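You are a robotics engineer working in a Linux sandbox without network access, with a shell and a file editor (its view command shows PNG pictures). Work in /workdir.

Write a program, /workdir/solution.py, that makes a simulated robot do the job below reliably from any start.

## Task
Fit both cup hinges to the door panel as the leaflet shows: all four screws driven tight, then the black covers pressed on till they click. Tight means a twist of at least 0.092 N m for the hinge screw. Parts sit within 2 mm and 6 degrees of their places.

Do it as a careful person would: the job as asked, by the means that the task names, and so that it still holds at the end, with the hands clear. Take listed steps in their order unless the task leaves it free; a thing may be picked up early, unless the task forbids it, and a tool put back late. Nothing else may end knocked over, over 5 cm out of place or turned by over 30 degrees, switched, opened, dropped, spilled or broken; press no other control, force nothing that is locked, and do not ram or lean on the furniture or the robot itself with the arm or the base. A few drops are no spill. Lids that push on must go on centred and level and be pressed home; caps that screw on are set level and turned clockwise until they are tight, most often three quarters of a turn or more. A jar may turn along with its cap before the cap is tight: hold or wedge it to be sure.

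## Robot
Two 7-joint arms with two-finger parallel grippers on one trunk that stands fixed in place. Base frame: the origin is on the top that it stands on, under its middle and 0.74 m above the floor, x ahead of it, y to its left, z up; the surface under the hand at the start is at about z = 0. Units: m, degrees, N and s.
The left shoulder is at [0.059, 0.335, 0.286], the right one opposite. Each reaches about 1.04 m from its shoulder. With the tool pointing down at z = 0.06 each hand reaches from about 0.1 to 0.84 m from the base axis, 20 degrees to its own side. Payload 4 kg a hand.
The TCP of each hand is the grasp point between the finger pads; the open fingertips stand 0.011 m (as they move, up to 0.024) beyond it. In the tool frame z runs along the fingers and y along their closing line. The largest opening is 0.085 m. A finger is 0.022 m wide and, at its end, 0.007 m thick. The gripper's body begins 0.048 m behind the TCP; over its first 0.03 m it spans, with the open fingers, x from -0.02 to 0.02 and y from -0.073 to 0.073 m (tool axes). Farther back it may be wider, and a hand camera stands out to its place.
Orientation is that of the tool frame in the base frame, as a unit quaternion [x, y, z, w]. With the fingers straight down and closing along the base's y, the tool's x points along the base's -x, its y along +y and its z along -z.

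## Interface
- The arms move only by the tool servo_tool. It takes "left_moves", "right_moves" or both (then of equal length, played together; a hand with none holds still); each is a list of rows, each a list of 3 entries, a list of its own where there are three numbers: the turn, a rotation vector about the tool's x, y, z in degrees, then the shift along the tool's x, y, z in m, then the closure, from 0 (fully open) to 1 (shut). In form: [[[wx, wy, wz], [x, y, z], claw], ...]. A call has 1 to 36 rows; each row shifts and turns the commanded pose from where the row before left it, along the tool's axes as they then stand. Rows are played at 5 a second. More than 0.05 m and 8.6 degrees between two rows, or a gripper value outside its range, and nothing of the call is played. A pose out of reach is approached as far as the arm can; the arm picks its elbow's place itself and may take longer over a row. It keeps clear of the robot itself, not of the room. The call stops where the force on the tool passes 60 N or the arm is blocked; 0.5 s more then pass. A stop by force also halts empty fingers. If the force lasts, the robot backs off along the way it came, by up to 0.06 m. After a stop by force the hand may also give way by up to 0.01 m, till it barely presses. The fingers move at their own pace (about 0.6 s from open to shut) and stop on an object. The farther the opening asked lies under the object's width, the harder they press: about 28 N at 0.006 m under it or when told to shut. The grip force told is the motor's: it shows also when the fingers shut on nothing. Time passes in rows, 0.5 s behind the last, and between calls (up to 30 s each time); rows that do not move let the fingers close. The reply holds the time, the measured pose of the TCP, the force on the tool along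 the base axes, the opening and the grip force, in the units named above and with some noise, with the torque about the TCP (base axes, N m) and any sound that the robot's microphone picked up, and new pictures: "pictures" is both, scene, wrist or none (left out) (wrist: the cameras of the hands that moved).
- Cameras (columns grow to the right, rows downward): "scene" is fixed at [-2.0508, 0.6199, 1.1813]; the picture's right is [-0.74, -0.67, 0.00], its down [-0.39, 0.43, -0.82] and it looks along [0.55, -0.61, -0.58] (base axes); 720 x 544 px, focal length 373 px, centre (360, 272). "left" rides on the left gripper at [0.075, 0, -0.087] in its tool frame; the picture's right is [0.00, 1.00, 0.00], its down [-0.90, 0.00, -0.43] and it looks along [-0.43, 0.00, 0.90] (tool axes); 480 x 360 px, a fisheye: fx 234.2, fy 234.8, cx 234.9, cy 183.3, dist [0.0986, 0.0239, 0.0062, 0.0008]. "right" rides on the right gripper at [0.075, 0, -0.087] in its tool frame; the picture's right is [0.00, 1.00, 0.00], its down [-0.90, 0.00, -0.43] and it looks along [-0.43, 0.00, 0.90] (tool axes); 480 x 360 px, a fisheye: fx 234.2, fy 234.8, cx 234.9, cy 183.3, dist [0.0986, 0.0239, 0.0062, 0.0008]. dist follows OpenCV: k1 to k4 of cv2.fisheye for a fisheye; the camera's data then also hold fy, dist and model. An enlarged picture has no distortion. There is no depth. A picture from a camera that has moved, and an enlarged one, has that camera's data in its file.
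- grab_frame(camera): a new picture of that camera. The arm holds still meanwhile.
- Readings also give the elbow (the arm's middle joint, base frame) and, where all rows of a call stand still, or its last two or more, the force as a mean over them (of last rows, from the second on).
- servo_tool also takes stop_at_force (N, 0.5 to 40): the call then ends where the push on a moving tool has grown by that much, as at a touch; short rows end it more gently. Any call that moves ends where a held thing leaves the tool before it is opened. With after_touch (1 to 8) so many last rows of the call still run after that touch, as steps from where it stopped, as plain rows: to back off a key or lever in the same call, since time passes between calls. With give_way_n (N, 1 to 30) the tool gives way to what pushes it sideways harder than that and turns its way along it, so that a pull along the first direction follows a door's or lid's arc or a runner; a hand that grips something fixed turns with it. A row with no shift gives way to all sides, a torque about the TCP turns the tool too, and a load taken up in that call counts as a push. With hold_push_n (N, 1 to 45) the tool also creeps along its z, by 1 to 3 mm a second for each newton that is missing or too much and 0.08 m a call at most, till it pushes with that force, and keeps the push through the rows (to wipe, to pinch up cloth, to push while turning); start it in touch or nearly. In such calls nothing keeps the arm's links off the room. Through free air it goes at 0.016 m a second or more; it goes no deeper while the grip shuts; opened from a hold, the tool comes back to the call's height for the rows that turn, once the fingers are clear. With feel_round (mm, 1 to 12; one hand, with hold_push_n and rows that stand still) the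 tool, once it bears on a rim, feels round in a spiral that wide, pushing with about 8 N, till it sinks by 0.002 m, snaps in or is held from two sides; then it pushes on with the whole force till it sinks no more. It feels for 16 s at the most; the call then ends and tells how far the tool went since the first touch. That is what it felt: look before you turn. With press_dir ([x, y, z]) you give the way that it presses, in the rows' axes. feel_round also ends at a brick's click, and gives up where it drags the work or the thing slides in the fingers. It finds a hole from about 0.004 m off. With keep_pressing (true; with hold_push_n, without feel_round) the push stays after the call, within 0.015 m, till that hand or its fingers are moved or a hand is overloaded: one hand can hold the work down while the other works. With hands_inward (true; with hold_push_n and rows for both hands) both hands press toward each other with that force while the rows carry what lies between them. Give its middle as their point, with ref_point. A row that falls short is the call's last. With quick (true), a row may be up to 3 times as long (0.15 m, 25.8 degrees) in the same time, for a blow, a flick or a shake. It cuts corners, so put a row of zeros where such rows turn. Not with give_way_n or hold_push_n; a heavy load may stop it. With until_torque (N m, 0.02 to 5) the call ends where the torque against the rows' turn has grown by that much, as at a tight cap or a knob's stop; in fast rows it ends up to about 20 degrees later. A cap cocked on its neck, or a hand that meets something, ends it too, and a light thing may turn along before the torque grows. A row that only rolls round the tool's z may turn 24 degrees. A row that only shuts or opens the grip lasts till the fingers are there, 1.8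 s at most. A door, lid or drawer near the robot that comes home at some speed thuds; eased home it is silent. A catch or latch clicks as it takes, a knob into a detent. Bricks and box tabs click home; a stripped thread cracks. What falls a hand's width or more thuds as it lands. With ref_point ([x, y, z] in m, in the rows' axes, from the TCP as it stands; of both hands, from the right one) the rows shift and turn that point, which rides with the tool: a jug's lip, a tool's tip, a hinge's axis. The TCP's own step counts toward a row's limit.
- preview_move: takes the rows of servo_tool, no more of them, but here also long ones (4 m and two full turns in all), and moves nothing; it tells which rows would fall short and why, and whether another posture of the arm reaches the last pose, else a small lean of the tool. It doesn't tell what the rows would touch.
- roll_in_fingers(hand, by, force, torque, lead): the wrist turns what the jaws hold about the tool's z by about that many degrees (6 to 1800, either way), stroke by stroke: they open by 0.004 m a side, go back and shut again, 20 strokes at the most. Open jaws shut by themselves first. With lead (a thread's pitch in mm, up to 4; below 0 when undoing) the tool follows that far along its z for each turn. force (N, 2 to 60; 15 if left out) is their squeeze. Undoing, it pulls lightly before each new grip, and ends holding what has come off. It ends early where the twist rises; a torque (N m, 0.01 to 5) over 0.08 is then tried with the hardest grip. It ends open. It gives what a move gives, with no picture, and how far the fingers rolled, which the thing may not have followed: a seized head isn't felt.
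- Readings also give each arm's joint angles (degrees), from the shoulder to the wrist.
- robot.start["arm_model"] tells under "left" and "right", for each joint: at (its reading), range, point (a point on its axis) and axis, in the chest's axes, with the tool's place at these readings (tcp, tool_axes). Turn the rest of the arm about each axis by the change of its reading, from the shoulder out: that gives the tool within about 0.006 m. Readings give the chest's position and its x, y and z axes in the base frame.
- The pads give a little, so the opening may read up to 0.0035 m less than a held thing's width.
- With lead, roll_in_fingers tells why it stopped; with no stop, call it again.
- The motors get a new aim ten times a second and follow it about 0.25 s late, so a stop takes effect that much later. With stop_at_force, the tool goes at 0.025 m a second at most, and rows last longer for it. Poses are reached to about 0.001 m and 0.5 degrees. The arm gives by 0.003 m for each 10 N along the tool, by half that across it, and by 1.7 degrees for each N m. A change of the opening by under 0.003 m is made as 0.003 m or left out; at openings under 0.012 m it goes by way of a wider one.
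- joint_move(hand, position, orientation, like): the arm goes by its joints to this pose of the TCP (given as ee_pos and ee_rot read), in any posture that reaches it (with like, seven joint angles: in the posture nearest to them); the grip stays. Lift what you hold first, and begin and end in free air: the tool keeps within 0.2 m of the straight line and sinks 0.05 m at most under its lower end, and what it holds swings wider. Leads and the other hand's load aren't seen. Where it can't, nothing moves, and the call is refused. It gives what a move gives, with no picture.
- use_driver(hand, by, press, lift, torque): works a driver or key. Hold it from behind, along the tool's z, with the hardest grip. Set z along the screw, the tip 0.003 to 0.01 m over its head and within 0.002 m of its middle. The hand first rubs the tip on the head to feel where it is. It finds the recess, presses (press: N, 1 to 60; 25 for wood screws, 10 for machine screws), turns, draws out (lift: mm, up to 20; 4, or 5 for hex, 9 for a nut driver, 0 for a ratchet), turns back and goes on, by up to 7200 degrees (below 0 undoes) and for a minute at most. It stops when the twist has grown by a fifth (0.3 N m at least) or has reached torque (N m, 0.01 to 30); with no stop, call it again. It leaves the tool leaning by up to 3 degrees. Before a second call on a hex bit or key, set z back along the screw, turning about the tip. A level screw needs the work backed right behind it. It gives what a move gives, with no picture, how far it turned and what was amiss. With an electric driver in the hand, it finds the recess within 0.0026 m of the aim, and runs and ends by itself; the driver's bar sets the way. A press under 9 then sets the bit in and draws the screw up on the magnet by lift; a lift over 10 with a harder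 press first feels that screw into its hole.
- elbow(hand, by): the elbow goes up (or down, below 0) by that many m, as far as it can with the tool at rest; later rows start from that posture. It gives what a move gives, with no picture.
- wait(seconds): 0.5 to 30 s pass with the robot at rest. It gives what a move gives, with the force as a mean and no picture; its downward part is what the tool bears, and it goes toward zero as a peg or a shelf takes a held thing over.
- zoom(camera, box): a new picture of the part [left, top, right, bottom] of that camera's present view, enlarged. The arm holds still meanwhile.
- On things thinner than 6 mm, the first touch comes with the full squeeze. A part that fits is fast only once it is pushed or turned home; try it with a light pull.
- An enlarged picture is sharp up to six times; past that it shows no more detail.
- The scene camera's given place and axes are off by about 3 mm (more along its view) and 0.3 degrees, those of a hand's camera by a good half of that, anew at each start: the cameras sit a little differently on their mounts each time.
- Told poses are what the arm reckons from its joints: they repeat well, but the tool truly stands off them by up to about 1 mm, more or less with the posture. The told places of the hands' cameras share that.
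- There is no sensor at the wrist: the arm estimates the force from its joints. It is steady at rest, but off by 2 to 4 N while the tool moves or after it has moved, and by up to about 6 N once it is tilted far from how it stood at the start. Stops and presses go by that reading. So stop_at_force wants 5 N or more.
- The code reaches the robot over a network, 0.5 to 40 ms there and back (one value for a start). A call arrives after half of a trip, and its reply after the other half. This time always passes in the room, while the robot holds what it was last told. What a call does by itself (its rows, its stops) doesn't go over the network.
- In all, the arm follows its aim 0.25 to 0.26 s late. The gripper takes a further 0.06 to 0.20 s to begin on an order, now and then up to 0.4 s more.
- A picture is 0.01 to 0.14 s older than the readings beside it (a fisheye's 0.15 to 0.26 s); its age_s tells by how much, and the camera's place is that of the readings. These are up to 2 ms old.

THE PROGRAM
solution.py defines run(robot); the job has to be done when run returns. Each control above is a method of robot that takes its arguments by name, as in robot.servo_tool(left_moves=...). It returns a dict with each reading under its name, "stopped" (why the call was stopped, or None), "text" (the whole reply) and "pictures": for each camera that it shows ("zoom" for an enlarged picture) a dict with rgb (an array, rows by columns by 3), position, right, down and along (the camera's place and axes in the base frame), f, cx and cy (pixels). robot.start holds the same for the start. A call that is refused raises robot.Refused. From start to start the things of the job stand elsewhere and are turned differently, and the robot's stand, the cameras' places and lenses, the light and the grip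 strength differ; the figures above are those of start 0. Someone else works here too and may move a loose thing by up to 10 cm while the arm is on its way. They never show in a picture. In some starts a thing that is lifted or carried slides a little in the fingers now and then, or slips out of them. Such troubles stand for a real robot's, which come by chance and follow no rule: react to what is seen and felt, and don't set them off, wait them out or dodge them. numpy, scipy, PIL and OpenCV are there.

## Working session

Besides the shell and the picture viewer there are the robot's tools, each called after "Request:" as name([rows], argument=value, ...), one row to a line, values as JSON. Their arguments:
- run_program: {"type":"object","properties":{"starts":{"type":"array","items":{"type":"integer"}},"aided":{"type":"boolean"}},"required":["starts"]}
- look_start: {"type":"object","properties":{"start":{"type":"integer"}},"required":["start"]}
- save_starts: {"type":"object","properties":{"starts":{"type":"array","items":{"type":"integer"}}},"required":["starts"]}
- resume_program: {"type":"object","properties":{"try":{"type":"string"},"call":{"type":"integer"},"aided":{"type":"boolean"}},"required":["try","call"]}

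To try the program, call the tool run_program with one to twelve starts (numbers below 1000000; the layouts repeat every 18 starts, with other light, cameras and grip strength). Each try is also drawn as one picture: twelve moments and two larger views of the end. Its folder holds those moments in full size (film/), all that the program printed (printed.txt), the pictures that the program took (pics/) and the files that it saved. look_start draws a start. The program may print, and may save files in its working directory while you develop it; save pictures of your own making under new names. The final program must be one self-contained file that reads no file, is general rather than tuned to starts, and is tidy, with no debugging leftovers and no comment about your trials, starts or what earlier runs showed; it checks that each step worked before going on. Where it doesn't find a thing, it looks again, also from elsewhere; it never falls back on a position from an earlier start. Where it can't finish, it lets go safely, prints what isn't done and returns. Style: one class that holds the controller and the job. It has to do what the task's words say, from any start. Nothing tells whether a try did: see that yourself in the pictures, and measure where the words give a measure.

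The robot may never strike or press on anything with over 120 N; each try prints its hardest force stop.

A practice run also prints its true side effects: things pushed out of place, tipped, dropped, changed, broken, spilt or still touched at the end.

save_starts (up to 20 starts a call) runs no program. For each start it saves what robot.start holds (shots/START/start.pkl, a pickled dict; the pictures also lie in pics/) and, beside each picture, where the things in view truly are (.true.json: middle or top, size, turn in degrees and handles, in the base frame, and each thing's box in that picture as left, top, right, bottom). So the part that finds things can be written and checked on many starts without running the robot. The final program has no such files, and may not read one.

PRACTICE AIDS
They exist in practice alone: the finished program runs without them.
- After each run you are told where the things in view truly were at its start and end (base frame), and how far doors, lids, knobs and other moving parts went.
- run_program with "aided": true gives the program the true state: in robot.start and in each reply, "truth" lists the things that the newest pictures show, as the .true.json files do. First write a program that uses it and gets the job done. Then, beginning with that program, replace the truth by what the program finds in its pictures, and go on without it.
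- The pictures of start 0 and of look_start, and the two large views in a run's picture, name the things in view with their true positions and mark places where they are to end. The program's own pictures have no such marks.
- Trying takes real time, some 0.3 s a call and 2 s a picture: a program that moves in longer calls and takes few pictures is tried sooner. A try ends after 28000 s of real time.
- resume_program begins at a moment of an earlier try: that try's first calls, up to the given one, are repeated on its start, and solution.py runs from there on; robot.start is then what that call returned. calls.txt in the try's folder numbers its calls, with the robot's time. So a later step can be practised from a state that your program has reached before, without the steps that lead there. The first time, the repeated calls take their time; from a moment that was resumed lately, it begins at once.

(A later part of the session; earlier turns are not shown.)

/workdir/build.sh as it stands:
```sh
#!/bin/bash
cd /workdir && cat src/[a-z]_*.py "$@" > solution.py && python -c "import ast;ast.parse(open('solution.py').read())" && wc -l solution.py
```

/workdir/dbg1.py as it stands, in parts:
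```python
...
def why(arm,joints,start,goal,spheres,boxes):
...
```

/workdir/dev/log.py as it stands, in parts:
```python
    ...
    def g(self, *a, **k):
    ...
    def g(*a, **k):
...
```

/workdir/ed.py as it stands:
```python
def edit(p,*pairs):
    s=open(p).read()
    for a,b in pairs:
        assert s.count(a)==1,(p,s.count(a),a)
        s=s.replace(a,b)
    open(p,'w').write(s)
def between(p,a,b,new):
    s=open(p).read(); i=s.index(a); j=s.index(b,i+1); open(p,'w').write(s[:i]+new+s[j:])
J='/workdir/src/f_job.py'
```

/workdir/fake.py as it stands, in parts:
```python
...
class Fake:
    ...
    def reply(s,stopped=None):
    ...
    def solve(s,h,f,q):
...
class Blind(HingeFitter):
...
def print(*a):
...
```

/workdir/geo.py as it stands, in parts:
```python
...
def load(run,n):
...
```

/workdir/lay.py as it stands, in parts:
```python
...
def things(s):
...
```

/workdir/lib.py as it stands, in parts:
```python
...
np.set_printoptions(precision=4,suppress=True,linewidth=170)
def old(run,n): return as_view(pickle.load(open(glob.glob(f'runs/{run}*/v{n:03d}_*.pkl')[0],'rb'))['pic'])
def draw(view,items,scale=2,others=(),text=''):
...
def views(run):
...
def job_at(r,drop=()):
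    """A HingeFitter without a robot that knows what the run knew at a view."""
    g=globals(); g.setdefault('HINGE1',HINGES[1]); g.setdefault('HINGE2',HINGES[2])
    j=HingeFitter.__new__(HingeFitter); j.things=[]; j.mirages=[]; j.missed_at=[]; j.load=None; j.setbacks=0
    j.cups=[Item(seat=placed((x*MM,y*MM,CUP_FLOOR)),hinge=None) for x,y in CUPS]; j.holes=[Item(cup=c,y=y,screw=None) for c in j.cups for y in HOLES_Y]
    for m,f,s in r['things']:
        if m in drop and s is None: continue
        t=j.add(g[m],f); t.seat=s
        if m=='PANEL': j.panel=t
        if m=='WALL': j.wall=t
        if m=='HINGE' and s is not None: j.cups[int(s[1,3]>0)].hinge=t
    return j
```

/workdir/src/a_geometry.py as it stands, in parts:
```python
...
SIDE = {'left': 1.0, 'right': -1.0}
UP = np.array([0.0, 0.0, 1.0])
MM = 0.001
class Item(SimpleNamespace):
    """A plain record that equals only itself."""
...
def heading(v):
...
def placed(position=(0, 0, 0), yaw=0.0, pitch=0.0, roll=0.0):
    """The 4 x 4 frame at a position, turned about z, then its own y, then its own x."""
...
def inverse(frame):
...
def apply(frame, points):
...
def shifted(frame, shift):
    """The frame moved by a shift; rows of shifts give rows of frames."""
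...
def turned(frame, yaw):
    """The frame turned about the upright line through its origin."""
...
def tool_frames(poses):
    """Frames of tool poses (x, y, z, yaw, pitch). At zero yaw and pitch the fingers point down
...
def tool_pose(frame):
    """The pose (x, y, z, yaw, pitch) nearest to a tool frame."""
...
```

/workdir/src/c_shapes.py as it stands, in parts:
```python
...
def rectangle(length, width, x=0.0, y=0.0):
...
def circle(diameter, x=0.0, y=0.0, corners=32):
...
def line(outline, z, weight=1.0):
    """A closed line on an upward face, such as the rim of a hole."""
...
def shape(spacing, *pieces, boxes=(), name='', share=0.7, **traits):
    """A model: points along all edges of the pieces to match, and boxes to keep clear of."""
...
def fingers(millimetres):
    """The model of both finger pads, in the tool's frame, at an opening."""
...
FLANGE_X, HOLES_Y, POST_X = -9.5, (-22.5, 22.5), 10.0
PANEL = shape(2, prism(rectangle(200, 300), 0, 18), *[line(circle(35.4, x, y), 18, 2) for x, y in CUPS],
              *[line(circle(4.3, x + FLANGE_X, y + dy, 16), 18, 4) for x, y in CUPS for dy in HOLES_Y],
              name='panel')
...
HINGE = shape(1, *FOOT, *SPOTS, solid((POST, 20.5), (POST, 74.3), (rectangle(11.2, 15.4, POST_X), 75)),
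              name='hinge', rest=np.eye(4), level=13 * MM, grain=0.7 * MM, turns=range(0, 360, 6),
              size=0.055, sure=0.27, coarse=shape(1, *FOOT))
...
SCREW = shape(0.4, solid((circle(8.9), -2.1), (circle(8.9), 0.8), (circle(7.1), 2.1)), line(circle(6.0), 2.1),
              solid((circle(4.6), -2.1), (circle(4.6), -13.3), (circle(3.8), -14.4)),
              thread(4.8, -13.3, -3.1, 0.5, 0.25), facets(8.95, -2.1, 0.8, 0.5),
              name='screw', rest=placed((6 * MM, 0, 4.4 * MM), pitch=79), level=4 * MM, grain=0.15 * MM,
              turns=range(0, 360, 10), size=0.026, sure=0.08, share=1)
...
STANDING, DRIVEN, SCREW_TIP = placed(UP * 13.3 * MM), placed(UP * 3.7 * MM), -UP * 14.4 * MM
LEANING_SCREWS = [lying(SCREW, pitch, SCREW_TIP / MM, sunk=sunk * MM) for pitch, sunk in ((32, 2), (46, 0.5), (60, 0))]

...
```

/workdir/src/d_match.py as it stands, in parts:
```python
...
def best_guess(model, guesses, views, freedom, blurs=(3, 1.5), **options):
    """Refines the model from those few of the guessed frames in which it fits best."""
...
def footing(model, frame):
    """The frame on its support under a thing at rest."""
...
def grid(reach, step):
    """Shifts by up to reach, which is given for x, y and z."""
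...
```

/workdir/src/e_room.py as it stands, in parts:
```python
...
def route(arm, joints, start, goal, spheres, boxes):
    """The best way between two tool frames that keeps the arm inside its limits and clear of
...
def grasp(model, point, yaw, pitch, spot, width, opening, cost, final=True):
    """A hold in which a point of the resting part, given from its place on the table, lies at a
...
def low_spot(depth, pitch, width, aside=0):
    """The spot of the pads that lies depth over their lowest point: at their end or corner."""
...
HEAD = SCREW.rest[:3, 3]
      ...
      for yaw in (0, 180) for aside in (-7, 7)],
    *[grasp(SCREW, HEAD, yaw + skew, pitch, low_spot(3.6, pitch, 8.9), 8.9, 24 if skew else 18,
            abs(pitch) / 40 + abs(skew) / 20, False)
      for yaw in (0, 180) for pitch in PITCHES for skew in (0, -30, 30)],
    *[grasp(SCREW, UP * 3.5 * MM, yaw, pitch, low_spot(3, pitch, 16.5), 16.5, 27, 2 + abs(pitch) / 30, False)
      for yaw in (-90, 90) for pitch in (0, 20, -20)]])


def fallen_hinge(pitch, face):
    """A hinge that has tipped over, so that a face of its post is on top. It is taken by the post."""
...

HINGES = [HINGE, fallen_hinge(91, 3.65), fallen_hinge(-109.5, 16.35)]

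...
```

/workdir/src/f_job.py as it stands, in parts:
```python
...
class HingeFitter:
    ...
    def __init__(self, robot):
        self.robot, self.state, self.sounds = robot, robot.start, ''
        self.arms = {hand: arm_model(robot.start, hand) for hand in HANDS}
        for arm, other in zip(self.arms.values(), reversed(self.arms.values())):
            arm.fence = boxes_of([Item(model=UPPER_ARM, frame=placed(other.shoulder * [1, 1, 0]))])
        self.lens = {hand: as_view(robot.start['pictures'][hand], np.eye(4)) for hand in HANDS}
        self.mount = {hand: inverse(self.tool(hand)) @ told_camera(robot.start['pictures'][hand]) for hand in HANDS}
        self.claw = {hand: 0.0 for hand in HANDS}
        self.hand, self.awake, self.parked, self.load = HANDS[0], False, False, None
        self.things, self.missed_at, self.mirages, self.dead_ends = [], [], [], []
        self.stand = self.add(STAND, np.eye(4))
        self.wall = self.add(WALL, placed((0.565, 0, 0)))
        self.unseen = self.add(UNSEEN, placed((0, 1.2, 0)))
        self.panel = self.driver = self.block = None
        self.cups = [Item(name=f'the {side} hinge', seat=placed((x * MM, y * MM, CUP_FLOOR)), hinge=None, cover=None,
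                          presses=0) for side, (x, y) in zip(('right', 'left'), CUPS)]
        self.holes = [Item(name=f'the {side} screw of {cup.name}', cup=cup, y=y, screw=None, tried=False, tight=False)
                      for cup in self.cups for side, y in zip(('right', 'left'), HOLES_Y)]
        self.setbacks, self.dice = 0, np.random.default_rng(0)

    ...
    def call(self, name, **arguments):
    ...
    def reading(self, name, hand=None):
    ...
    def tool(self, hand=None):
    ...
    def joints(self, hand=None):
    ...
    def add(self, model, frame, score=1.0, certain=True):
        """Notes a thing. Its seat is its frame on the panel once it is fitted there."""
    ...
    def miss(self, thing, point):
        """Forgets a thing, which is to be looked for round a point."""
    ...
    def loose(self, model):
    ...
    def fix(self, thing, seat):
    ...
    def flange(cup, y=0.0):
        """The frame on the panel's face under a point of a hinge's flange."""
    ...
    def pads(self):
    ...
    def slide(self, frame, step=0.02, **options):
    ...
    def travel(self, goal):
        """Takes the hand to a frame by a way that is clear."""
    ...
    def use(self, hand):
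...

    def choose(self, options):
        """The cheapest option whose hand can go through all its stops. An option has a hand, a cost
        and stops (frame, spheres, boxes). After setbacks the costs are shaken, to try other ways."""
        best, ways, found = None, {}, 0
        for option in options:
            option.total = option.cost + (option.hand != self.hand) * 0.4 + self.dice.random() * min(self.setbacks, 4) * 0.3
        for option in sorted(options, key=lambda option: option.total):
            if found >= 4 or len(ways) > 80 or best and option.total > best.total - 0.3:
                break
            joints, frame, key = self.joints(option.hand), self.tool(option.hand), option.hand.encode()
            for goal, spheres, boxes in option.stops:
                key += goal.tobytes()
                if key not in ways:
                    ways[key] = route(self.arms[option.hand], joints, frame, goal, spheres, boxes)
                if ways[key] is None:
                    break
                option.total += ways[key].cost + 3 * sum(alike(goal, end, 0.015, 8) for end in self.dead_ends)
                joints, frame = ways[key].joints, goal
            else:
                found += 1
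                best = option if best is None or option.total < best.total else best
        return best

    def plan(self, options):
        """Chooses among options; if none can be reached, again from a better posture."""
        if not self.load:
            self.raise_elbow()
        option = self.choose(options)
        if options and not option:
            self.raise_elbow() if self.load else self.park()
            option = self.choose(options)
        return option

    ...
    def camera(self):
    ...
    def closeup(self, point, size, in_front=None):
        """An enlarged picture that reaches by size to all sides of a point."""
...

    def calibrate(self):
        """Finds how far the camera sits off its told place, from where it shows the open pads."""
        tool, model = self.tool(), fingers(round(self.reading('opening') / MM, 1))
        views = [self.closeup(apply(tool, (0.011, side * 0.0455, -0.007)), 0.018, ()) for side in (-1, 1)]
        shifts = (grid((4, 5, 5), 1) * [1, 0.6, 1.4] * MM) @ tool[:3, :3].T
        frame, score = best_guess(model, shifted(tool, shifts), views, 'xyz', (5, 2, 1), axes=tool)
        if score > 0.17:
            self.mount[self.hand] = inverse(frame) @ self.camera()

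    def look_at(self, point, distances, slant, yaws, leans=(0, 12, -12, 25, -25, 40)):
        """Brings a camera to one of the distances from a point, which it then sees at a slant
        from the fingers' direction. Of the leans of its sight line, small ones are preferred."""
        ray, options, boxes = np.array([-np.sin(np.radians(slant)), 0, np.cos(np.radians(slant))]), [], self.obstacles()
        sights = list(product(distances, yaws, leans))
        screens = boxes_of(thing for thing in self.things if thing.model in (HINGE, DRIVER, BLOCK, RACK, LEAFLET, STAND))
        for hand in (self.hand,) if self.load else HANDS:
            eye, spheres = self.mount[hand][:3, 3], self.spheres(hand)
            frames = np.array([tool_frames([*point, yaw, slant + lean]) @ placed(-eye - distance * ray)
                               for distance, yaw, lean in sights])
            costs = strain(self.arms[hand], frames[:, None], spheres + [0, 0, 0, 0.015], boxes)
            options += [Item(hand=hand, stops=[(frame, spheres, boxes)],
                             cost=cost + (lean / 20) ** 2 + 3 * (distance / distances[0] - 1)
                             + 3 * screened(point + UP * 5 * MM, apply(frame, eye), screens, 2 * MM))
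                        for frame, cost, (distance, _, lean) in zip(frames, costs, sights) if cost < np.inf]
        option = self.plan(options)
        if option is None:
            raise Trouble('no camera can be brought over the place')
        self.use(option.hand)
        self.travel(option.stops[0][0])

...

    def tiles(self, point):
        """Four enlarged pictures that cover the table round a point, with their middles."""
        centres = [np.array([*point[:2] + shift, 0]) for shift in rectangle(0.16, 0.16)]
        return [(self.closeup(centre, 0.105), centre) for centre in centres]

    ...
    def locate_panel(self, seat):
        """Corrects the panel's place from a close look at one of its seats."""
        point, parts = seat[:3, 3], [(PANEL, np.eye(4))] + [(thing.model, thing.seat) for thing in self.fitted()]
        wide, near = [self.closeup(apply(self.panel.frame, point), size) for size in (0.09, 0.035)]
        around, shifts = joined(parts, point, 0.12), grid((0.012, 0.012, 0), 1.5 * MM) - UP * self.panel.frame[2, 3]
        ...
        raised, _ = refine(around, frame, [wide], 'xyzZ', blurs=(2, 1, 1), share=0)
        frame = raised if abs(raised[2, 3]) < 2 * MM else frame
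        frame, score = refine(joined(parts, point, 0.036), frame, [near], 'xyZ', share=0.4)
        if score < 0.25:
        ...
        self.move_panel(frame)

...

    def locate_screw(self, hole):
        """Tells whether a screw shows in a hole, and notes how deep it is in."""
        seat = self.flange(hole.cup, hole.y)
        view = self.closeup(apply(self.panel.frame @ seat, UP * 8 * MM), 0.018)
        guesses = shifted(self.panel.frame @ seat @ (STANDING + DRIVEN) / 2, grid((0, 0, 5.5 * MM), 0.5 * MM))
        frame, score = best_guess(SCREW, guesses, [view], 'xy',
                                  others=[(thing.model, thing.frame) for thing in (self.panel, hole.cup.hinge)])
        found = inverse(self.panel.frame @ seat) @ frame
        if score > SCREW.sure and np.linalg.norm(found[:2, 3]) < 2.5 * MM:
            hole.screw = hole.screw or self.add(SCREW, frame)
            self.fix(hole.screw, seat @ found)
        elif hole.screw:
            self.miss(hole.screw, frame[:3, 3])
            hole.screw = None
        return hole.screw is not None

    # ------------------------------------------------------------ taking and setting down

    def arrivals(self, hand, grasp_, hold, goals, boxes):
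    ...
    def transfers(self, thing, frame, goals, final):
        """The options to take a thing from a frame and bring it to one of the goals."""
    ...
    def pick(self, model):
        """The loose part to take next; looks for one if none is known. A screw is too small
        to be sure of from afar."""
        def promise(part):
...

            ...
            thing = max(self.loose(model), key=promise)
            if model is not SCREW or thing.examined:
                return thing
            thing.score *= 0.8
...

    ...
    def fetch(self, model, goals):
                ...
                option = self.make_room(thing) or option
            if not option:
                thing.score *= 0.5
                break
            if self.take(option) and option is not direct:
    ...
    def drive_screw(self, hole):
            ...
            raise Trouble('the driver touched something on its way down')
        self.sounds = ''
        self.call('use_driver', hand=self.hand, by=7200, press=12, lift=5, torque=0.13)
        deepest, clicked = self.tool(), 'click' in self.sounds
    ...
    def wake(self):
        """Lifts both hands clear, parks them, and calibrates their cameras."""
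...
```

```bash
cd /workdir && ./build.sh dev/log.py && cat > dbg3.py <<'E'
# dbg3.py RUN view x y: from parked arms, why routes to the grasps of the loose screw near (x,y) fail
import sys; args=sys.argv[1:]; sys.argv=sys.argv[:1]
exec(open('fake.py').read())
from lib import views
HINGE1,HINGE2=HINGES[1:3]
r=views(args[0])[int(args[1])]; n=int(args[0][-2:])%18; near=np.array([float(a) for a in args[2:4]])/1000
fk=Fake(pickle.load(open(f'shots/{n}/start.pkl','rb'))); j=Blind(fk); j.line=[]; j.wake()
j.things=[Item(model=globals()[m],frame=f,seat=s,score=1,certain=m!='SCREW' or s is not None,examined=True,moves=0,misses=0) for m,f,s in r['things']]
j.panel=next(t for t in j.things if t.model is PANEL); j.stand=j.things[0]
th=min(j.loose(SCREW),key=lambda t:np.linalg.norm(t.frame[:2,3]-near)); print(th.frame[:3,3],heading(th.frame[:3,0]))
rests=j.rests(SCREW); O=j.transfers(th,th.frame,lambda h:rests,False); seen=set()
exec('def why'+open('dbg1.py').read().split('def why')[1].split('if len(args)')[0])
for o in O:
    k=o.stops[0][0].tobytes()+o.hand.encode()
    if k in seen: continue
    seen.add(k); g,sp,bx=o.stops[0]; w=route(j.arms[o.hand],j.joints(o.hand),j.tool(o.hand),g,sp,bx)
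    print(o.hand,tool_pose(g).round(3),round(o.cost,1),w and (round(w.cost,1),np.degrees(w.joints).round()))
    if not w: why(j.arms[o.hand],j.joints(o.hand),j.tool(o.hand),g,sp,bx)
E
python3 dbg3.py 033_start79 73 -9 -97 | cut -c1-150 | head -60
```

```text
1802 solution.py
   joint_move right [-118.  -36.  -62.   98.  -32.   99. -125.] [ 0.35 -0.35  0.36]
[-0.01   -0.0975  0.0044] 64.64285503176855
right [  -0.016   -0.102    0.057 -145.357   40.   ] 9.0 None
90 0 1 J [ 143.   41.  -14.  140.   65.   48. -187.] slack -12 gap -9 [  500. -1471.   134.] step 10 / 38 sphere -41
90 0 0 J [  12. -118.  -56.  140.  -68.   95.  -18.] slack -9 gap -87 [  60. -330.  170.] step 20 / 38 sphere -8
90 0.06 1 J [ 137.   43.  -23.  140.   67.   53. -190.] slack -15 gap 2 [  500. -1471.   134.] step 10 / 38 sphere -41
90 0.06 0 J [  14. -115.  -60.  139.  -68.   91.  -20.] slack -3 gap -78 [  60. -330.  170.] step 20 / 38 sphere -9
90 0.2 1 J [ 128.   47.  -36.  140.   70.   63. -195.] slack -20 gap -10 [  0.   0. 575.] step 28 / 38 sphere -10
90 0.2 0 J [  17. -109.  -66.  139.  -68.   83.  -22.] slack 6 gap -47 [  60. -330.  170.] step 22 / 38 sphere -28
-270 0 1 J [ 147.  136.  197.  140.  -41.  147. -342.] slack -167 gap -80 [250.   0. -50.] step 42 / 48 sphere 3
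-270 0 0 J [-158.   70.   77.  142.  125.  -34. -230.] slack -63 gap -85 [  60. -330.  170.] step 33 / 48 sphere -6
-270 0.06 1 J [ 121.  124.  234.  140.   18.  157. -278.] slack -103 gap -64 [  0.   0. 575.] step 36 / 48 sphere 2
-270 0.06 0 J [ -74. -103.   79.  142.   59.  137. -230.] slack -55 gap -75 [  60. -330.  170.] step 33 / 48 sphere -7
-270 0.2 1 J [ 113.  112.  250.  139.   49.  147. -243.] slack -75 gap -70 [  0.   0. 575.] step 38 / 48 sphere 2
-270 0.2 0 J [ -66. -119.   60.  142.   30.  154. -262.] slack -87 gap -52 [-23.   0.  92.] step 47 / 48 sphere 3
left [  -0.022   -0.106    0.053 -145.357   60.   ] 7.0 None
-20 0 1 J [ 109.   78.  -23.   50.   42.  115. -166.] slack 2 gap -70 [  0.   0. 575.] step 38 / 45 sphere 2
-20 0 0 J [ -48. -111.  -48.   50.  -72.  133.  -98.] slack -16 gap -52 [  0.   0. 575.] step 30 / 45 sphere -7
-20 0.06 1 J [ 108.   78.  -25.   50.   43.  116. -167.] slack -2 gap -62 [  0.   0. 575.] step 38 / 45 sphere 2
-20 0.06 0 J [ -49. -112.  -43.   50.  -75.  135.  -97.] slack -20 gap -57 [  0.   0. 575.] step 31 / 45 sphere -8
-20 0.2 1 J [ 107.   79.  -29.   50.   46.  117. -168.] slack -16 gap -69 [  0.   0. 575.] step 37 / 45 sphere 3
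-20 0.2 0 J [ -50. -113.  -37.   50.  -80.  138.  -97.] slack -26 gap -59 [  0.   0. 575.] step 32 / 45 sphere -9
340 0 1 J [ 121.   75.   11.   51. -342.  107. -151.] slack -167 gap -83 [  0.   0. 575.] step 43 / 57 sphere -4
340 0 0 J [ -86.  -96.   97.   52.   89.  141. -182.] slack -44 gap -82 [  0.   0. 575.] step 40 / 57 sphere 2
340 0.06 1 J [ 126.   76.   24.   51. -351.  106. -145.] slack -176 gap -83 [  0.   0. 575.] step 43 / 57 sphere -4
340 0.06 0 J [ -64. -118.    2.   51.   65.  205. -281.] slack -106 gap -83 [  0.   0. 575.] step 41 / 57 sphere 2
340 0.2 1 J [ -43.  -98.  -85.   49.  -44.  117. -469.] slack -294 gap -83 [  0.   0. 575.] step 43 / 57 sphere -4
340 0.2 0 J [ -67. -118.   11.   51.   54.  202. -286.] slack -111 gap -80 [  0.   0. 575.] step 41 / 57 sphere 2
right [  -0.022   -0.106    0.053 -145.357   60.   ] 7.1 None
90 0 1 J [ 147.   61.  -25.  130.   61.   74. -200.] slack -25 gap -10 [  500. -1471.   134.] step 10 / 38 sphere -41
90 0 0 J [   7. -149.  -27.  130.  -63.  120.  -29.] slack -23 gap -104 [250.   0. -50.] step 30 / 38 sphere 3
90 0.06 1 J [ 145.   62.  -29.  130.   62.   77. -202.] slack -27 gap 1 [  500. -1471.   134.] step 10 / 38 sphere -41
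90 0.06 0 J [  13. -146.  -36.  130.  -64.  115.  -32.] slack -20 gap -96 [250.   0. -50.] step 35 / 38 sphere 3
90 0.2 1 J [ 140.   65.  -36.  130.   63.   84. -206.] slack -31 gap -6 [  0.   0. 575.] step 27 / 38 sphere -10
90 0.2 0 J [  24. -140.  -52.  130.  -64.  105.  -37.] slack -14 gap -86 [250.   0. -50.] step 37 / 38 sphere 3
-270 0 1 J [  17.  199.  144.  243.  -68.  241. -228.] slack -181 gap -98 [250.   0. -50.] step 47 / 48 sphere 2
-270 0 0 J [-155.   73.   55.  132.  -12.   34. -113.] slack -28 gap -84 [  60. -330.  170.] step 33 / 48 sphere -8
-270 0.06 1 J [  69.   13.   85.  172.  -50.  129. -138.] slack -28 gap -57 [  60. -330.  170.] step 36 / 48 sphere -4
-270 0.06 0 J [-163.   66.   42.  132.   12.   34. -139.] slack -23 gap -84 [  60. -330.  170.] step 33 / 48 sphere -8
-270 0.2 1 J [ 119.  118.  266.  129.   46.  152. -257.] slack -91 gap -55 [-23.   0.  92.] step 47 / 48 sphere 3
-270 0.2 0 J [ -62.  -91.  112.  132.   67.  121. -225.] slack -50 gap -53 [  60. -330.  170.] step 29 / 48 sphere -12
right [ -0.012  -0.103   0.057 -25.357 -20.   ] 6.0 None
-150 0 1 J [ 163.  107.  126.  131.  -60.  116. -228.] slack -53 gap -52 [  0.   0. 575.] step 20 / 38 sphere 3
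-150 0 0 J [ -61. -127.    4.  130.  -23.  158. -169.] slack -41 gap -74 [  60. -330.  170.] step 21 / 38 sphere -8
-150 0.06 1 J [ 151.  119.  146.  131.  -54.  135. -215.] slack -40 gap -59 [  0.   0. 575.] step 20 / 38 sphere 3
-150 0.06 0 J [ -61. -127.    4.  130.  -21.  159. -167.] slack -42 gap -67 [  60. -330.  170.] step 21 / 38 sphere -9
-150 0.2 1 J [ 129.  127.  177.  130.  -30.  156. -182.] slack -39 gap -66 [  0.   0. 575.] step 20 / 38 sphere 3
-150 0.2 0 J [ -62. -127.    5.  130.  -20.  159. -165.] slack -42 gap -42 [-23.   0.  92.] step 36 / 38 sphere 3
210 0 1 J [123.  31.   2. 130.  17.  37.  18.] slack 15 gap -80 [  0.   0. 575.] step 31 / 40 sphere -3
210 0 0 J [ 98.  36. -31. 129.  39.  46.  -7.] slack -5 gap -42 [  60. -330.  170.] step 21 / 40 sphere -8
210 0.06 1 J [120.  31.  -2. 130.  19.  37.  16.] slack 15 gap -80 [  0.   0. 575.] step 31 / 40 sphere -3
210 0.06 0 J [ 95.  37. -36. 129.  41.  48. -10.] slack 1 gap -42 [  60. -330.  170.] step 21 / 40 sphere -9
210 0.2 1 J [117.  32.  -6. 130.  22.  38.  12.] slack 15 gap -80 [  0.   0. 575.] step 31 / 40 sphere -3
210 0.2 0 J [ 93.  38. -39. 129.  43.  49. -12.] slack 15 gap -40 [  60. -330.  170.] step 20 / 40 sphere -12
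right [ -0.012  -0.103   0.057 154.643  20.   ] 6.1 None
30 0 1 J [ 136.   32.   20.  130.    3.   35. -146.] slack 14 gap -59 [  0.   0. 575.] step 28 / 38 sphere -3
30 0 0 J [-11. -69. -92. 128. -54.  69. -74.] slack -8 gap -63 [  60. -330.  170.] step 19 / 38 sphere -8
30 0.06 1 J [ 127.   31.    8.  130.   12.   36. -157.] slack 15 gap -59 [  0.   0. 575.] step 28 / 38 sphere -3
30 0.06 0 J [-11. -75. -86. 128. -57.  76. -69.] slack -1 gap -63 [  60. -330.  170.] step 20 / 38 sphere -9
30 0.2 1 J [ 116.   32.   -8.  130.   24.   39. -169.] slack 6 gap -59 [  0.   0. 575.] step 28 / 38 sphere -3
```

```bash
cd /workdir && cp -r src src_ctx8 && python3 - <<'E'
from ed import *
edit(J,
("""    def choose(self, options):
""","""    def choose(self, options, patience=80):
"""),
("len(ways) > 80 or","len(ways) > patience or"),
("""    def plan(self, options):
        \"\"\"Chooses among options; if none can be reached, again from a better posture.\"\"\"
""","""    def detour(self, options):
        \"\"\"Takes a hand to a place, picked at random, from where one of the options can be reached.
        Gives that option.\"\"\"
        detours = []
        for option in self.dice.choice(options, 250):
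            x, y, _, yaw, _ = tool_pose(option.stops[0][0])
            place = self.dice.uniform((0.18, y - 0.15, 0.12, yaw - 120, 0), (0.42, y + 0.15, 0.3, yaw + 120, 0))
            detours.append(Item(hand=option.hand, cost=0.1 * option.cost, option=option,
                                stops=[(tool_frames(place), *option.stops[0][1:]), *option.stops]))
        best = self.choose(detours, 400)
        if best:
            self.use(best.hand)
            self.travel(best.stops[0][0])
            best.option.total = best.total + best.option.cost
            return best.option
        return None

    def plan(self, options):
        \"\"\"Chooses among options; if none can be reached, again from a better posture.\"\"\"
"""),
)
E
./build.sh dev/log.py; cat > dbg4.py <<'E'
exec(open('dbg3.py').read().split("exec('def why'")[0])
print(len(O))
for k in range(4):
    fk.solve('left',j.tool('left'),np.degrees(fk.q['left'])); q=dict(fk.q); hand=j.hand
    t=time.time(); o=j.detour(O); print(o and (o.hand,tool_pose(o.stops[0][0]).round(3),o.total,tool_pose(j.tool()).round(2)),'%.1fs'%(time.time()-t))
    fk.q=q; j.state=fk.reply(); j.hand=hand; j.parked=True
E
python3 dbg4.py 033_start79 73 -9 -97
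```

```text
1819 solution.py
   joint_move right [-118.  -36.  -62.   98.  -32.   99. -125.] [ 0.35 -0.35  0.36]
[-0.01   -0.0975  0.0044] 64.64285503176855
127
None 49.3s
None 48.6s
None 46.1s
None 45.2s
```

```bash
cd /workdir && python3 dbg3.py 033_start79 73 -9 -97 > /tmp/o.txt; grep -e "^left" -e "^right" /tmp/o.txt; grep -A12 "^left.*154" /tmp/o.txt | cut -c1-150 | head -30
```

```text
right [  -0.016   -0.102    0.057 -145.357   40.   ] 9.0 None
left [  -0.022   -0.106    0.053 -145.357   60.   ] 7.0 None
right [  -0.022   -0.106    0.053 -145.357   60.   ] 7.1 None
right [ -0.012  -0.103   0.057 -25.357 -20.   ] 6.0 None
right [ -0.012  -0.103   0.057 154.643  20.   ] 6.1 None
```

```bash
cd /workdir && cp src_ctx8/f_job.py src/f_job.py && python3 - <<'E'
from ed import *
R='/workdir/src/e_room.py'
edit(R,
("""    *[grasp(SCREW, HEAD, yaw + skew, pitch, low_spot(3.6, pitch, 8.9), 8.9, 24 if skew else 18,
            abs(pitch) / 40 + abs(skew) / 20, False)
      for yaw in (0, 180) for pitch in PITCHES for skew in (0, -30, 30)],
    *[grasp(SCREW, UP * 3.5 * MM, yaw, pitch, low_spot(3, pitch, 16.5), 16.5, 27, 2 + abs(pitch) / 30, False)
      for yaw in (-90, 90) for pitch in (0, 20, -20)]])
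""","""    *[grasp(SCREW, HEAD, yaw + skew, pitch, low_spot(3.6, pitch, 8.9), 8.9, 18 + abs(skew) / 5,
            abs(pitch) / 40 + (skew / 22) ** 2, False)
      for yaw in (0, 180) for pitch in PITCHES for skew in (0, -15, 15, -30, 30, -45, 45)],
    *[grasp(SCREW, UP * 3.5 * MM, yaw + skew, pitch, low_spot(3, pitch, 16.5), 16.5, 27,
            2 + abs(pitch) / 30 + abs(skew) / 6, False)
      for yaw in (-90, 90) for pitch in PITCHES[:5] for skew in (0, -12, 12, -25, 25)]])
"""))
E
./build.sh dev/log.py; cat > dbg5.py <<'E'
exec(open('dbg3.py').read().split("rests=j.rests")[0])
base=footing(SCREW,th.frame)[:3,3]
for dx,dy in ((0,0),(-.008,.005)):
  for yaw in range(40,100,10):
    th.frame=placed(base+(dx,dy,0),yaw)@SCREW.rest; rests=j.rests(SCREW); t=time.time(); O=j.transfers(th,th.frame,lambda h:rests,False); o=j.choose(O)
    print(dx,yaw,len({o.stops[0][0].tobytes()+o.hand.encode() for o in O}),o and (o.hand,tool_pose(o.stops[0][0])[3:].round(),round(o.total,1),o.grasp.width),'%.1fs'%(time.time()-t))
E
python3 dbg5.py 033_start79 73 -9 -97
```

```text
1803 solution.py
   joint_move right [-118.  -36.  -62.   98.  -32.   99. -125.] [ 0.35 -0.35  0.36]
[-0.01   -0.0975  0.0044] 64.64285503176855
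0 40 40 ('left', array([-155.,  -20.]), np.float64(5.7), 0.0089) 3.2s
0 50 32 ('left', array([-160.,  -20.]), np.float64(7.4), 0.0089) 2.9s
0 60 34 ('left', array([150., -35.]), np.float64(4.9), 0.0165) 2.3s
0 70 39 ('left', array([160., -35.]), np.float64(4.9), 0.0165) 2.5s
0 80 42 ('left', array([170., -20.]), np.float64(4.6), 0.0165) 2.2s
0 90 43 ('left', array([180., -20.]), np.float64(4.9), 0.0165) 2.6s
-0.008 40 19 ('left', array([155., -35.]), np.float64(9.1), 0.0165) 4.8s
-0.008 50 25 ('left', array([152., -35.]), np.float64(7.0), 0.0165) 3.4s
-0.008 60 30 ('left', array([150., -35.]), np.float64(5.0), 0.0165) 2.2s
-0.008 70 27 ('left', array([160., -35.]), np.float64(5.0), 0.0165) 2.7s
-0.008 80 29 ('left', array([170., -35.]), np.float64(5.7), 0.0165) 2.4s
-0.008 90 28 ('left', array([180., -20.]), np.float64(7.5), 0.0165) 3.0s
```

```bash
cd /workdir && python3 - <<'E'
from ed import *
R='/workdir/src/e_room.py'; C='/workdir/src/c_shapes.py'
edit(R,("HINGES = [HINGE, fallen_hinge(91, 3.65), fallen_hinge(-109.5, 16.35)]",
"""# A fallen hinge lies flat on one of two sides, or with one of its ends up on something.
HINGES = [HINGE] + [fallen_hinge(pitch + tilt, face) for tilt in (0, 15, -15) for pitch, face in ((91, 3.65), (-109.5, 16.35))]"""))
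edit(C,("""LEANING_SCREWS = [""","""BARE_HOLE = shape(0.4, line(circle(5.7), 1.6), line(circle(4.3), 0))
LEANING_SCREWS = ["""))
between(J,"    def calibrate(self):","    def look_at(",'''    def calibrate(self):
        """Finds how far the camera sits off its told place, from where it shows the open pads."""
        for _ in range(4):
            tool, model = self.tool(), fingers(round(self.reading('opening') / MM, 1))
            views = [self.closeup(apply(tool, (0.011, side * 0.0455, -0.007)), 0.02, ()) for side in (-1, 1)]
            shifts = (grid((8, 8, 8), 1) * [1, 0.7, 1.4] * MM) @ tool[:3, :3].T
            frame, score = best_guess(model, shifted(tool, shifts), views, 'xyz', (5, 2, 1), axes=tool)
            if score > 0.2:
                self.mount[self.hand] = inverse(frame) @ self.camera()
                return
            self.slide(turned(tool, 20 * SIDE[self.hand]))  # for another light and background

''')
between(J,"    def locate_screw(self, hole):","    # ------------------------------------------------------------ taking",'''    def locate_screw(self, hole):
        """Tells whether a screw shows in a hole, and notes how deep it is in."""
        seat = self.flange(hole.cup, hole.y)
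        mouth, depths = self.panel.frame @ seat, np.arange(-1.5, 11 if hole.driven else 1.5, 0.5) * MM
        view = self.closeup(apply(mouth, UP * 8 * MM), 0.018)
        frame, score = best_guess(SCREW, shifted(mouth @ STANDING, -np.outer(depths, UP)), [view], 'xy',
                                  others=[(thing.model, thing.frame) for thing in (self.panel, hole.cup.hinge)])
        _, bare = best_guess(BARE_HOLE, shifted(mouth, grid((1.5 * MM, 1.5 * MM, 0), 0.5 * MM)), [view], 'xy')
        found = inverse(mouth) @ frame
        if score > max(0.12, 0.65 * bare) and np.linalg.norm(found[:2, 3]) < 2.5 * MM:
            hole.screw = hole.screw or self.add(SCREW, frame)
            self.fix(hole.screw, seat @ found)
        elif hole.screw:
            self.miss(hole.screw, frame[:3, 3])
            hole.screw = None
        return hole.screw is not None

''')
edit(J,
("""y=y, screw=None, tried=False, tight=False)
                      for""","""y=y, screw=None,
                           tried=False, driven=False, tight=False) for"""),
("""        self.sounds = ''
        self.call('use_driver'""","""        self.sounds, hole.driven = '', True
        self.call('use_driver'"""),
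("""        frame = raised if abs(raised[2, 3]) < 2 * MM else frame
""","""        frame = shifted(frame, (raised - frame)[:3, 3] * 0.4 * (abs(raised[2, 3]) < 3 * MM))  # depth shows poorly
"""),
("""    def tiles(self, point):
        \"\"\"Four enlarged pictures that cover the table round a point, with their middles.\"\"\"
        centres = [np.array([*point[:2] + shift, 0]) for shift in rectangle(0.16, 0.16)]
""","""    def tiles(self, point):
        \"\"\"Enlarged pictures that cover the table round a point, with their middles.\"\"\"
        centres = [np.array([*point[:2] + shift, 0]) for shift in (*rectangle(0.16, 0.16), np.zeros(2))]
"""),
("""        \"\"\"The loose part to take next; looks for one if none is known. A screw is too small
        to be sure of from afar.\"\"\"""","""        \"\"\"The loose part to take next; looks for one if none is known. A screw, which is too small
        to be sure of from afar, and a part that couldn't be taken are looked at closely first.\"\"\""""),
("""            if model is not SCREW or thing.examined:
""","""            if thing.examined or not (model is SCREW or thing.misses):
"""),
("""            if not option:
                thing.score *= 0.5
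""","""            if not option:
                thing.misses += 1
"""),
)
E
grep -n "self.holes = " -A2 src/f_job.py; cat src/a_geometry.py | sed -n 1,110p; cat dev/log.py
```

```text
25:        self.holes = [Item(name=f'the {side} screw of {cup.name}', cup=cup, y=y, screw=None,
26-                           tried=False, driven=False, tight=False) for cup in self.cups for side, y in zip(('right', 'left'), HOLES_Y)]
27-        self.setbacks, self.dice = 0, np.random.default_rng(0)
"""Fits two cup hinges, four screws and two covers to a door panel."""
from functools import lru_cache
from itertools import groupby, product
from types import SimpleNamespace

import cv2
import numpy as np
from scipy import ndimage, optimize, spatial
from scipy.spatial.transform import Rotation

HANDS = ('left', 'right')
SIDE = {'left': 1.0, 'right': -1.0}
UP = np.array([0.0, 0.0, 1.0])
MM = 0.001


class Item(SimpleNamespace):
    """A plain record that equals only itself."""
    __eq__, __ne__, __hash__ = object.__eq__, object.__ne__, object.__hash__


class Trouble(Exception):
    """A step went wrong; it may be tried again."""


# ---------------------------------------------------------------- geometry

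def unit(v):
    return v / np.maximum(np.linalg.norm(v, axis=-1, keepdims=True), 1e-12)


def wrap(angle):
    return (angle + 180.0) % 360.0 - 180.0


def heading(v):
    return np.degrees(np.arctan2(v[..., 1], v[..., 0]))


def direction(angle):
    return np.array([np.cos(np.radians(angle)), np.sin(np.radians(angle)), 0.0])


def placed(position=(0, 0, 0), yaw=0.0, pitch=0.0, roll=0.0):
    """The 4 x 4 frame at a position, turned about z, then its own y, then its own x."""
    frame = np.eye(4)
    frame[:3, :3] = Rotation.from_euler('ZYX', [yaw, pitch, roll], degrees=True).as_matrix()
    frame[:3, 3] = position
    return frame


def inverse(frame):
    return np.linalg.inv(frame)


def apply(frame, points):
    return np.asarray(points) @ frame[:3, :3].T + frame[:3, 3]


def shifted(frame, shift):
    """The frame moved by a shift; rows of shifts give rows of frames."""
    step = np.zeros(np.shape(shift)[:-1] + (4, 4))
    step[..., :3, 3] = shift
    return frame + step


def turned(frame, yaw):
    """The frame turned about the upright line through its origin."""
    return placed(frame[:3, 3], yaw) @ shifted(frame, -frame[:3, 3])


def difference(first, second):
    """The distance and the angle between two frames."""
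    step = inverse(first) @ second
    return np.linalg.norm(step[:3, 3]), np.degrees(Rotation.from_matrix(step[:3, :3]).magnitude())


def alike(first, second, distance, angle):
    """Whether two frames differ by less than a distance and an angle."""
    return max(np.divide(difference(first, second), (distance, angle))) < 1


def between(first, second, step, turn=7.5):
    """Frames in even steps from after the first up to the second."""
    distance, angle = difference(first, second)
    twist = Rotation.from_matrix(second[:3, :3] @ first[:3, :3].T).as_rotvec()
    parts = np.linspace(0, 1, int(max(distance / step, angle / turn)) + 2)[1:, None]
    frames = first + parts[..., None] * (second - first)
    frames[:, :3, :3] = Rotation.from_rotvec(parts * twist).as_matrix() @ first[:3, :3]
    return list(frames)


def tool_frames(poses):
    """Frames of tool poses (x, y, z, yaw, pitch). At zero yaw and pitch the fingers point down
    and close along y, and the camera is on the -x side; a positive pitch lifts the camera."""
    poses = np.asarray(poses, float)
    yaw, pitch = np.radians(poses[..., 3]), np.radians(poses[..., 4])
    cy, sy, cp, sp = np.cos(yaw), np.sin(yaw), np.cos(pitch), np.sin(pitch)
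    frames = np.zeros(poses.shape[:-1] + (4, 4))
    frames[..., :3, 0] = np.stack([-cy * cp, -sy * cp, sp], -1)
    frames[..., :3, 1] = np.stack([-sy, cy, 0 * cy], -1)
    frames[..., :3, 2] = np.stack([-cy * sp, -sy * sp, -cp], -1)
    frames[..., :3, 3] = poses[..., :3]
    frames[..., 3, 3] = 1
    return frames


def tool_pose(frame):
    """The pose (x, y, z, yaw, pitch) nearest to a tool frame."""
    yaw = heading(frame[:3, 1]) - 90


# ======== development harness (not part of the final program)
import pickle, time, functools, traceback, os
_LOG = open('log.txt', 'w'); _T0 = time.time(); _J = [None]; _N = [0, 0]
HINGE1, HINGE2 = HINGES[1:3]
def _w(*a):
    t = _J[0].state.get('time', 0) if _J[0] else 0
    _LOG.write('%6.1f c%-4d ' % (t, _N[0]) + ' '.join(str(x) for x in a) + '\n'); _LOG.flush()
def _d(f): return '(%.1f %.1f %.1f|%.1f %.1f %.1f)' % (*(f[:3, 3] * 1000), *Rotation.from_matrix(f[:3, :3]).as_euler('ZYX', degrees=True))
def _p(f): return '(%.1f %.1f %.1f|%.0f %.0f)' % (*(f[:3, 3] * 1000), *tool_pose(f)[3:])
def _name(m): return next((k for k, v in globals().items() if v is m and k.isupper()), 'joined')
_CTX = []; _QUIET = ('choose', 'feel', 'hover', 'travel', 'insert', 'note')
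def _wrap(name):
    f = getattr(HingeFitter, name)
    @functools.wraps(f)
    def g(self, *a, **k):
        _J[0] = self; _CTX.append(name); t = time.time()
        if name not in _QUIET: _w('>' * len(_CTX), name, self.hand[0], *[getattr(x, 'name', '') for x in a if isinstance(x, Item)])
        try: r = f(self, *a, **k)
        except Trouble as e:
            if not hasattr(e, 'said'): e.said = 1; _w('!! TROUBLE in', name, ':', e)
            raise
        finally: _CTX.pop()
        if name == 'choose': _w('   choose', len(a[0]), 'finite', sum(o.cost < np.inf for o in a[0]), '->', r and (r.hand, round(r.total, 2), [_p(s[0]) for s in r.stops]), '%.1fs' % (time.time() - t))
        if name == 'travel': _w('   at', self.hand[0], _p(self.tool()), 'J', self.reading('joint angles').round().astype(int).tolist())
        if name in ('feel', 'hover'): _w('  ', name, r, _p(self.tool()), 'F', self.reading('force').tolist(), 'load', self.load and _d(self.tool() @ self.load.hold))
        if name in ('take', 'locate_load') and self.load: _w('   hold', r, _d(self.load.hold), 'off', _d(inverse(self.load.grasp.hold) @ self.load.hold), 'open', self.reading('opening'), 'grip', self.state.get(self.hand + '_finger_force'))
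        if name in ('locate', 'locate_driver', 'locate_screw', 'locate_load', 'take') and not r: _w('!! FALSE from', name)
        if name == 'locate_screw' and r: _w('   screw seat', _d(inverse(self.flange(a[0].cup, a[0].y)) @ a[0].screw.seat))
        if name == 'calibrate': _w('   mount', _d(self.mount[self.hand]))
        if name == 'find_parts':
            for th in self.things[3:]:
                if th.model.name: _w('    thing', _name(th.model), _d(th.frame), round(float(th.score), 2), '?' * (not th.certain), 'fitted' * (th.seat is not None))
        return r
    setattr(HingeFitter, name, g)
for _n in '''calibrate park travel choose feel hover insert look_at find find_furnishings find_parts survey search locate locate_driver locate_panel locate_load locate_screw
 fetch take bring set_down put_aside fit_hinge stand_screw drive_screw withdraw return_driver fit_cover release start_afresh let_go press press_from_above'''.split(): _wrap(_n)
_call0 = HingeFitter.call
def _call(self, name, **k):
    _J[0] = self; r = _call0(self, name, **k); _N[0] += 1
    if name in ('zoom', 'grab_frame'):
        pic = r['pictures']['zoom' if name == 'zoom' else k['camera']]
        _N[1] += 1; tr = [t for t in r.get('truth', []) or []]
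        rec = dict(n=_N[1], call=_N[0], ctx=list(_CTX), hand=self.hand, tool=self.tool(), opening=float(self.reading('opening')), cam=self.tool() @ self.mount[self.hand], truth=tr,
                   pic={**pic, 'rgb': cv2.imencode('.jpg', np.ascontiguousarray(np.asarray(pic['rgb'], np.uint8)[..., ::-1]), [cv2.IMWRITE_JPEG_QUALITY, 97, cv2.IMWRITE_JPEG_SAMPLING_FACTOR, cv2.IMWRITE_JPEG_SAMPLING_FACTOR_444])[1]},
                   hold=self.load and self.load.hold.copy(), load=self.load and _name(self.load.thing.model), things=[(_name(t.model), t.frame.copy(), None if t.seat is None else t.seat.copy()) for t in self.things])
        with open('views.pk', 'ab') as f: pickle.dump(rec, f)
        if _CTX and _CTX[-1] not in ('survey', 'search', 'calibrate', 'find'):
            _w('   view', _N[1], [(t['name'].split()[-1], *[round(c * 1000) for c in t['centre']], t.get('yaw'), t.get('tilt')) for t in tr if any(s in t['name'] for s in ('hinge screw', 'cup hinge', 'cover', 'laminated', 'tool block')) or t['name'] == 'electric cross screwdriver'] if tr else '')
    elif name == 'preview_move':
        if f'{self.hand} hand would fall short' in r: _w('!! preview', r['text'][:200].replace('\n', ' '))
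    elif r.get('stopped') or r.get('heard') or name not in ('servo_tool', 'wait') or (_CTX and _CTX[-1] in ('withdraw', 'press')):
        _w('   *', name, 'stop:', (r.get('stopped') or '')[:90], 'heard:', r.get('heard'), 'turned', r.get('turned'), _p(self.tool()), 'F', self.reading('force').tolist(), 'T', self.reading('wrist_torque').tolist(), 'open', self.reading('opening'))
        if name == 'use_driver': _w('   text', r['text'][:100].replace('\n', ' '), {a: b for a, b in r.items() if not a.startswith(('left', 'right', 'chest', 'text', 'pictures', 'truth'))})
    return r
HingeFitter.call = _call
_DEPTH = [0]
def _wrapf(name):
    f = globals()[name]
    def g(*a, **k):
        _DEPTH[0] += 1
        try: r = f(*a, **k)
        finally: _DEPTH[0] -= 1
        if not _DEPTH[0] and _CTX and _CTX[-1] not in ('find_parts',) and r[0] is not None:
            m = _name(a[0]) if isinstance(a[0], Item) else 'ORANGE'
            _w('   fit', 'v%d' % _N[1], name, m, _d(r[0]), '%.2f' % r[1], 'from', _d(a[1]) if isinstance(a[1], np.ndarray) and a[1].shape == (4, 4) else '')
            with open('fits.pk', 'ab') as o: pickle.dump(dict(n=_N[1], ctx=list(_CTX), model=m, frame=r[0], score=r[1], guess=a[1] if isinstance(a[1], np.ndarray) else None), o)
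        return r
    globals()[name] = g
for _n in ('refine', 'match', 'sweep', 'orange_handle', 'best_guess', 'match_askew', 'leaning_screw'): _wrapf(_n)
_glitter0 = glitter
def glitter(*a):
    r = _glitter0(*a); _w('   glitter %.3f' % r); return r
_run0 = run
def run(robot):
    try: _run0(robot)
    except Exception: _w(traceback.format_exc()); print(traceback.format_exc()[-120:])
    _w('END real', round(time.time() - _T0), 'cpu', round(time.process_time()))
    print('sim', _J[0].state.get('time'), 'real', round(time.time() - _T0), 'calls', _N)
```

```bash
cd /workdir && python3 - <<'E'
from ed import *
edit(J,("""y=y, screw=None,
                           tried=False, driven=False, tight=False) for cup in self.cups for side, y in zip(('right', 'left'), HOLES_Y)]""",
"""y=y, screw=None,
                           tried=False, driven=False, tight=False)
                      for cup in self.cups for side, y in zip(('right', 'left'), HOLES_Y)]"""))
edit('dev/log.py',("HINGE1, HINGE2 = HINGES[1:3]","HINGE1, HINGE2, HINGE3, HINGE4, HINGE5, HINGE6 = HINGES[1:]"))
edit('lib.py',("g=globals(); g.setdefault('HINGE1',HINGES[1]); g.setdefault('HINGE2',HINGES[2])","g=globals()"),("def old(run,n)","HINGE1, HINGE2, HINGE3, HINGE4, HINGE5, HINGE6 = HINGES[1:]\ndef old(run,n)"))
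E
./build.sh dev/log.py; cat fk.sh; (./fk.sh > /tmp/fk.txt 2>&1 &)
```

```text
1810 solution.py
#!/bin/bash
cd /workdir; ./build.sh dev/log.py >/dev/null
timeout 570 python fake.py 0 1 2 3 4 5 6 7 8 > /tmp/f1.txt 2>&1 & timeout 570 python fake.py 9 10 11 12 13 14 15 16 17 > /tmp/f2.txt 2>&1; wait; cat /tmp/f1.txt /tmp/f2.txt | cut -c1-160
```

Request:
run_program(starts=[78], aided=true)

```text
start 78: the program ran to its end; ended at 1072 s after 638 calls; force stops 0; side effects: none; picture: runs/034_start78/film.png
truly, at the start (base frame, m): laminated door panel middle [0.355, 0.065, 0.009], turned -86.0 degrees; cup hinge middle [0.53, -0.207, 0.038], turned 61.0 degrees; cup hinge middle [0.427, -0.214, 0.038], turned -16.0 degrees; hinge screw middle [0.121, -0.012, 0.003], turned -81.0 degrees; hinge screw middle [0.11, 0.125, 0.003], turned 150.0 degrees; hinge screw middle [0.257, -0.143, 0.004], turned -20.0 degrees; hinge screw middle [0.371, -0.123, 0.003], turned 90.0 degrees; hinge cover middle [0.131, -0.156, 0.005], turned 28.0 degrees; hinge cover middle [0.34, -0.204, 0.005], turned 50.0 degrees; electric cross screwdriver middle [0.43, 0.282, 0.159], turned 0.0 degrees; way bar (green end pushed in: it drives in; red: o middle [0.43, 0.277, 0.108], slid to 0.005 (shut -0.005, open 0.005); plywood drawer bottom middle [0.472, -0.37, 0.084], turned -90.0 degrees; electric cross screwdriver shaft middle [0.43, 0.283, 0.055], turned to -0.0 degrees (shut 0.0, open 360.0); door hinges leaflet middle [0.626, 0.071, 0.133], turned -89.0 degrees; tool block middle [0.43, 0.283, 0.035], turned 0.0 degrees; long divider middle [0.439, -0.37, 0.032], turned -90.0 degrees
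truly, at the end (base frame, m): laminated door panel middle [0.355, 0.063, 0.009], turned -86.0 degrees; cup hinge middle [0.439, -0.016, 0.044], turned -85.0 degrees; cup hinge middle [0.426, 0.154, 0.044], turned -85.0 degrees; hinge screw middle [0.415, 0.175, 0.015], turned 165.0 degrees; hinge screw middle [0.418, 0.131, 0.015], turned -135.0 degrees; hinge cover middle [0.417, 0.153, 0.023], turned -85.0 degrees; hinge cover middle [0.43, -0.017, 0.023], turned -85.0 degrees; oak drawer front middle [0.239, -0.615, 0.031], turned -90.0 degrees; left drawer side middle [0.381, -0.78, 0.031], turned -92.0 degrees; short divider middle [0.295, -0.37, 0.032], turned -90.0 degrees; short divider middle [0.331, -0.37, 0.032], turned -90.0 degrees; short divider middle [0.367, -0.37, 0.032], turned -90.0 degrees; plywood drawer bottom middle [0.472, -0.37, 0.084], turned -90.0 degrees; electric cross screwdriver middle [0.432, 0.283, 0.159], turned 0.0 degrees; long divider middle [0.403, -0.37, 0.032], turned -90.0 degrees; cross screwdriver middle [0.35, 0.363, 0.015], turned 0.0 degrees
truly, parts that move: way bar (green end pushed in: it drives in; red: o slides from -5 (shut) to 5 (open) mm: 5 at the start, 5 to 5 on the way, 5 at the end; electric cross screwdriver shaft turns from 0 (shut) to 360 (open) degrees: -0 at the start, -7637.3 to -0 on the way, -7637.3 at the end
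Trying to set the right screw of the left hinge: the screw slipped out of the fingers.
sim 1071.7 real 1183 calls [638, 134]
```

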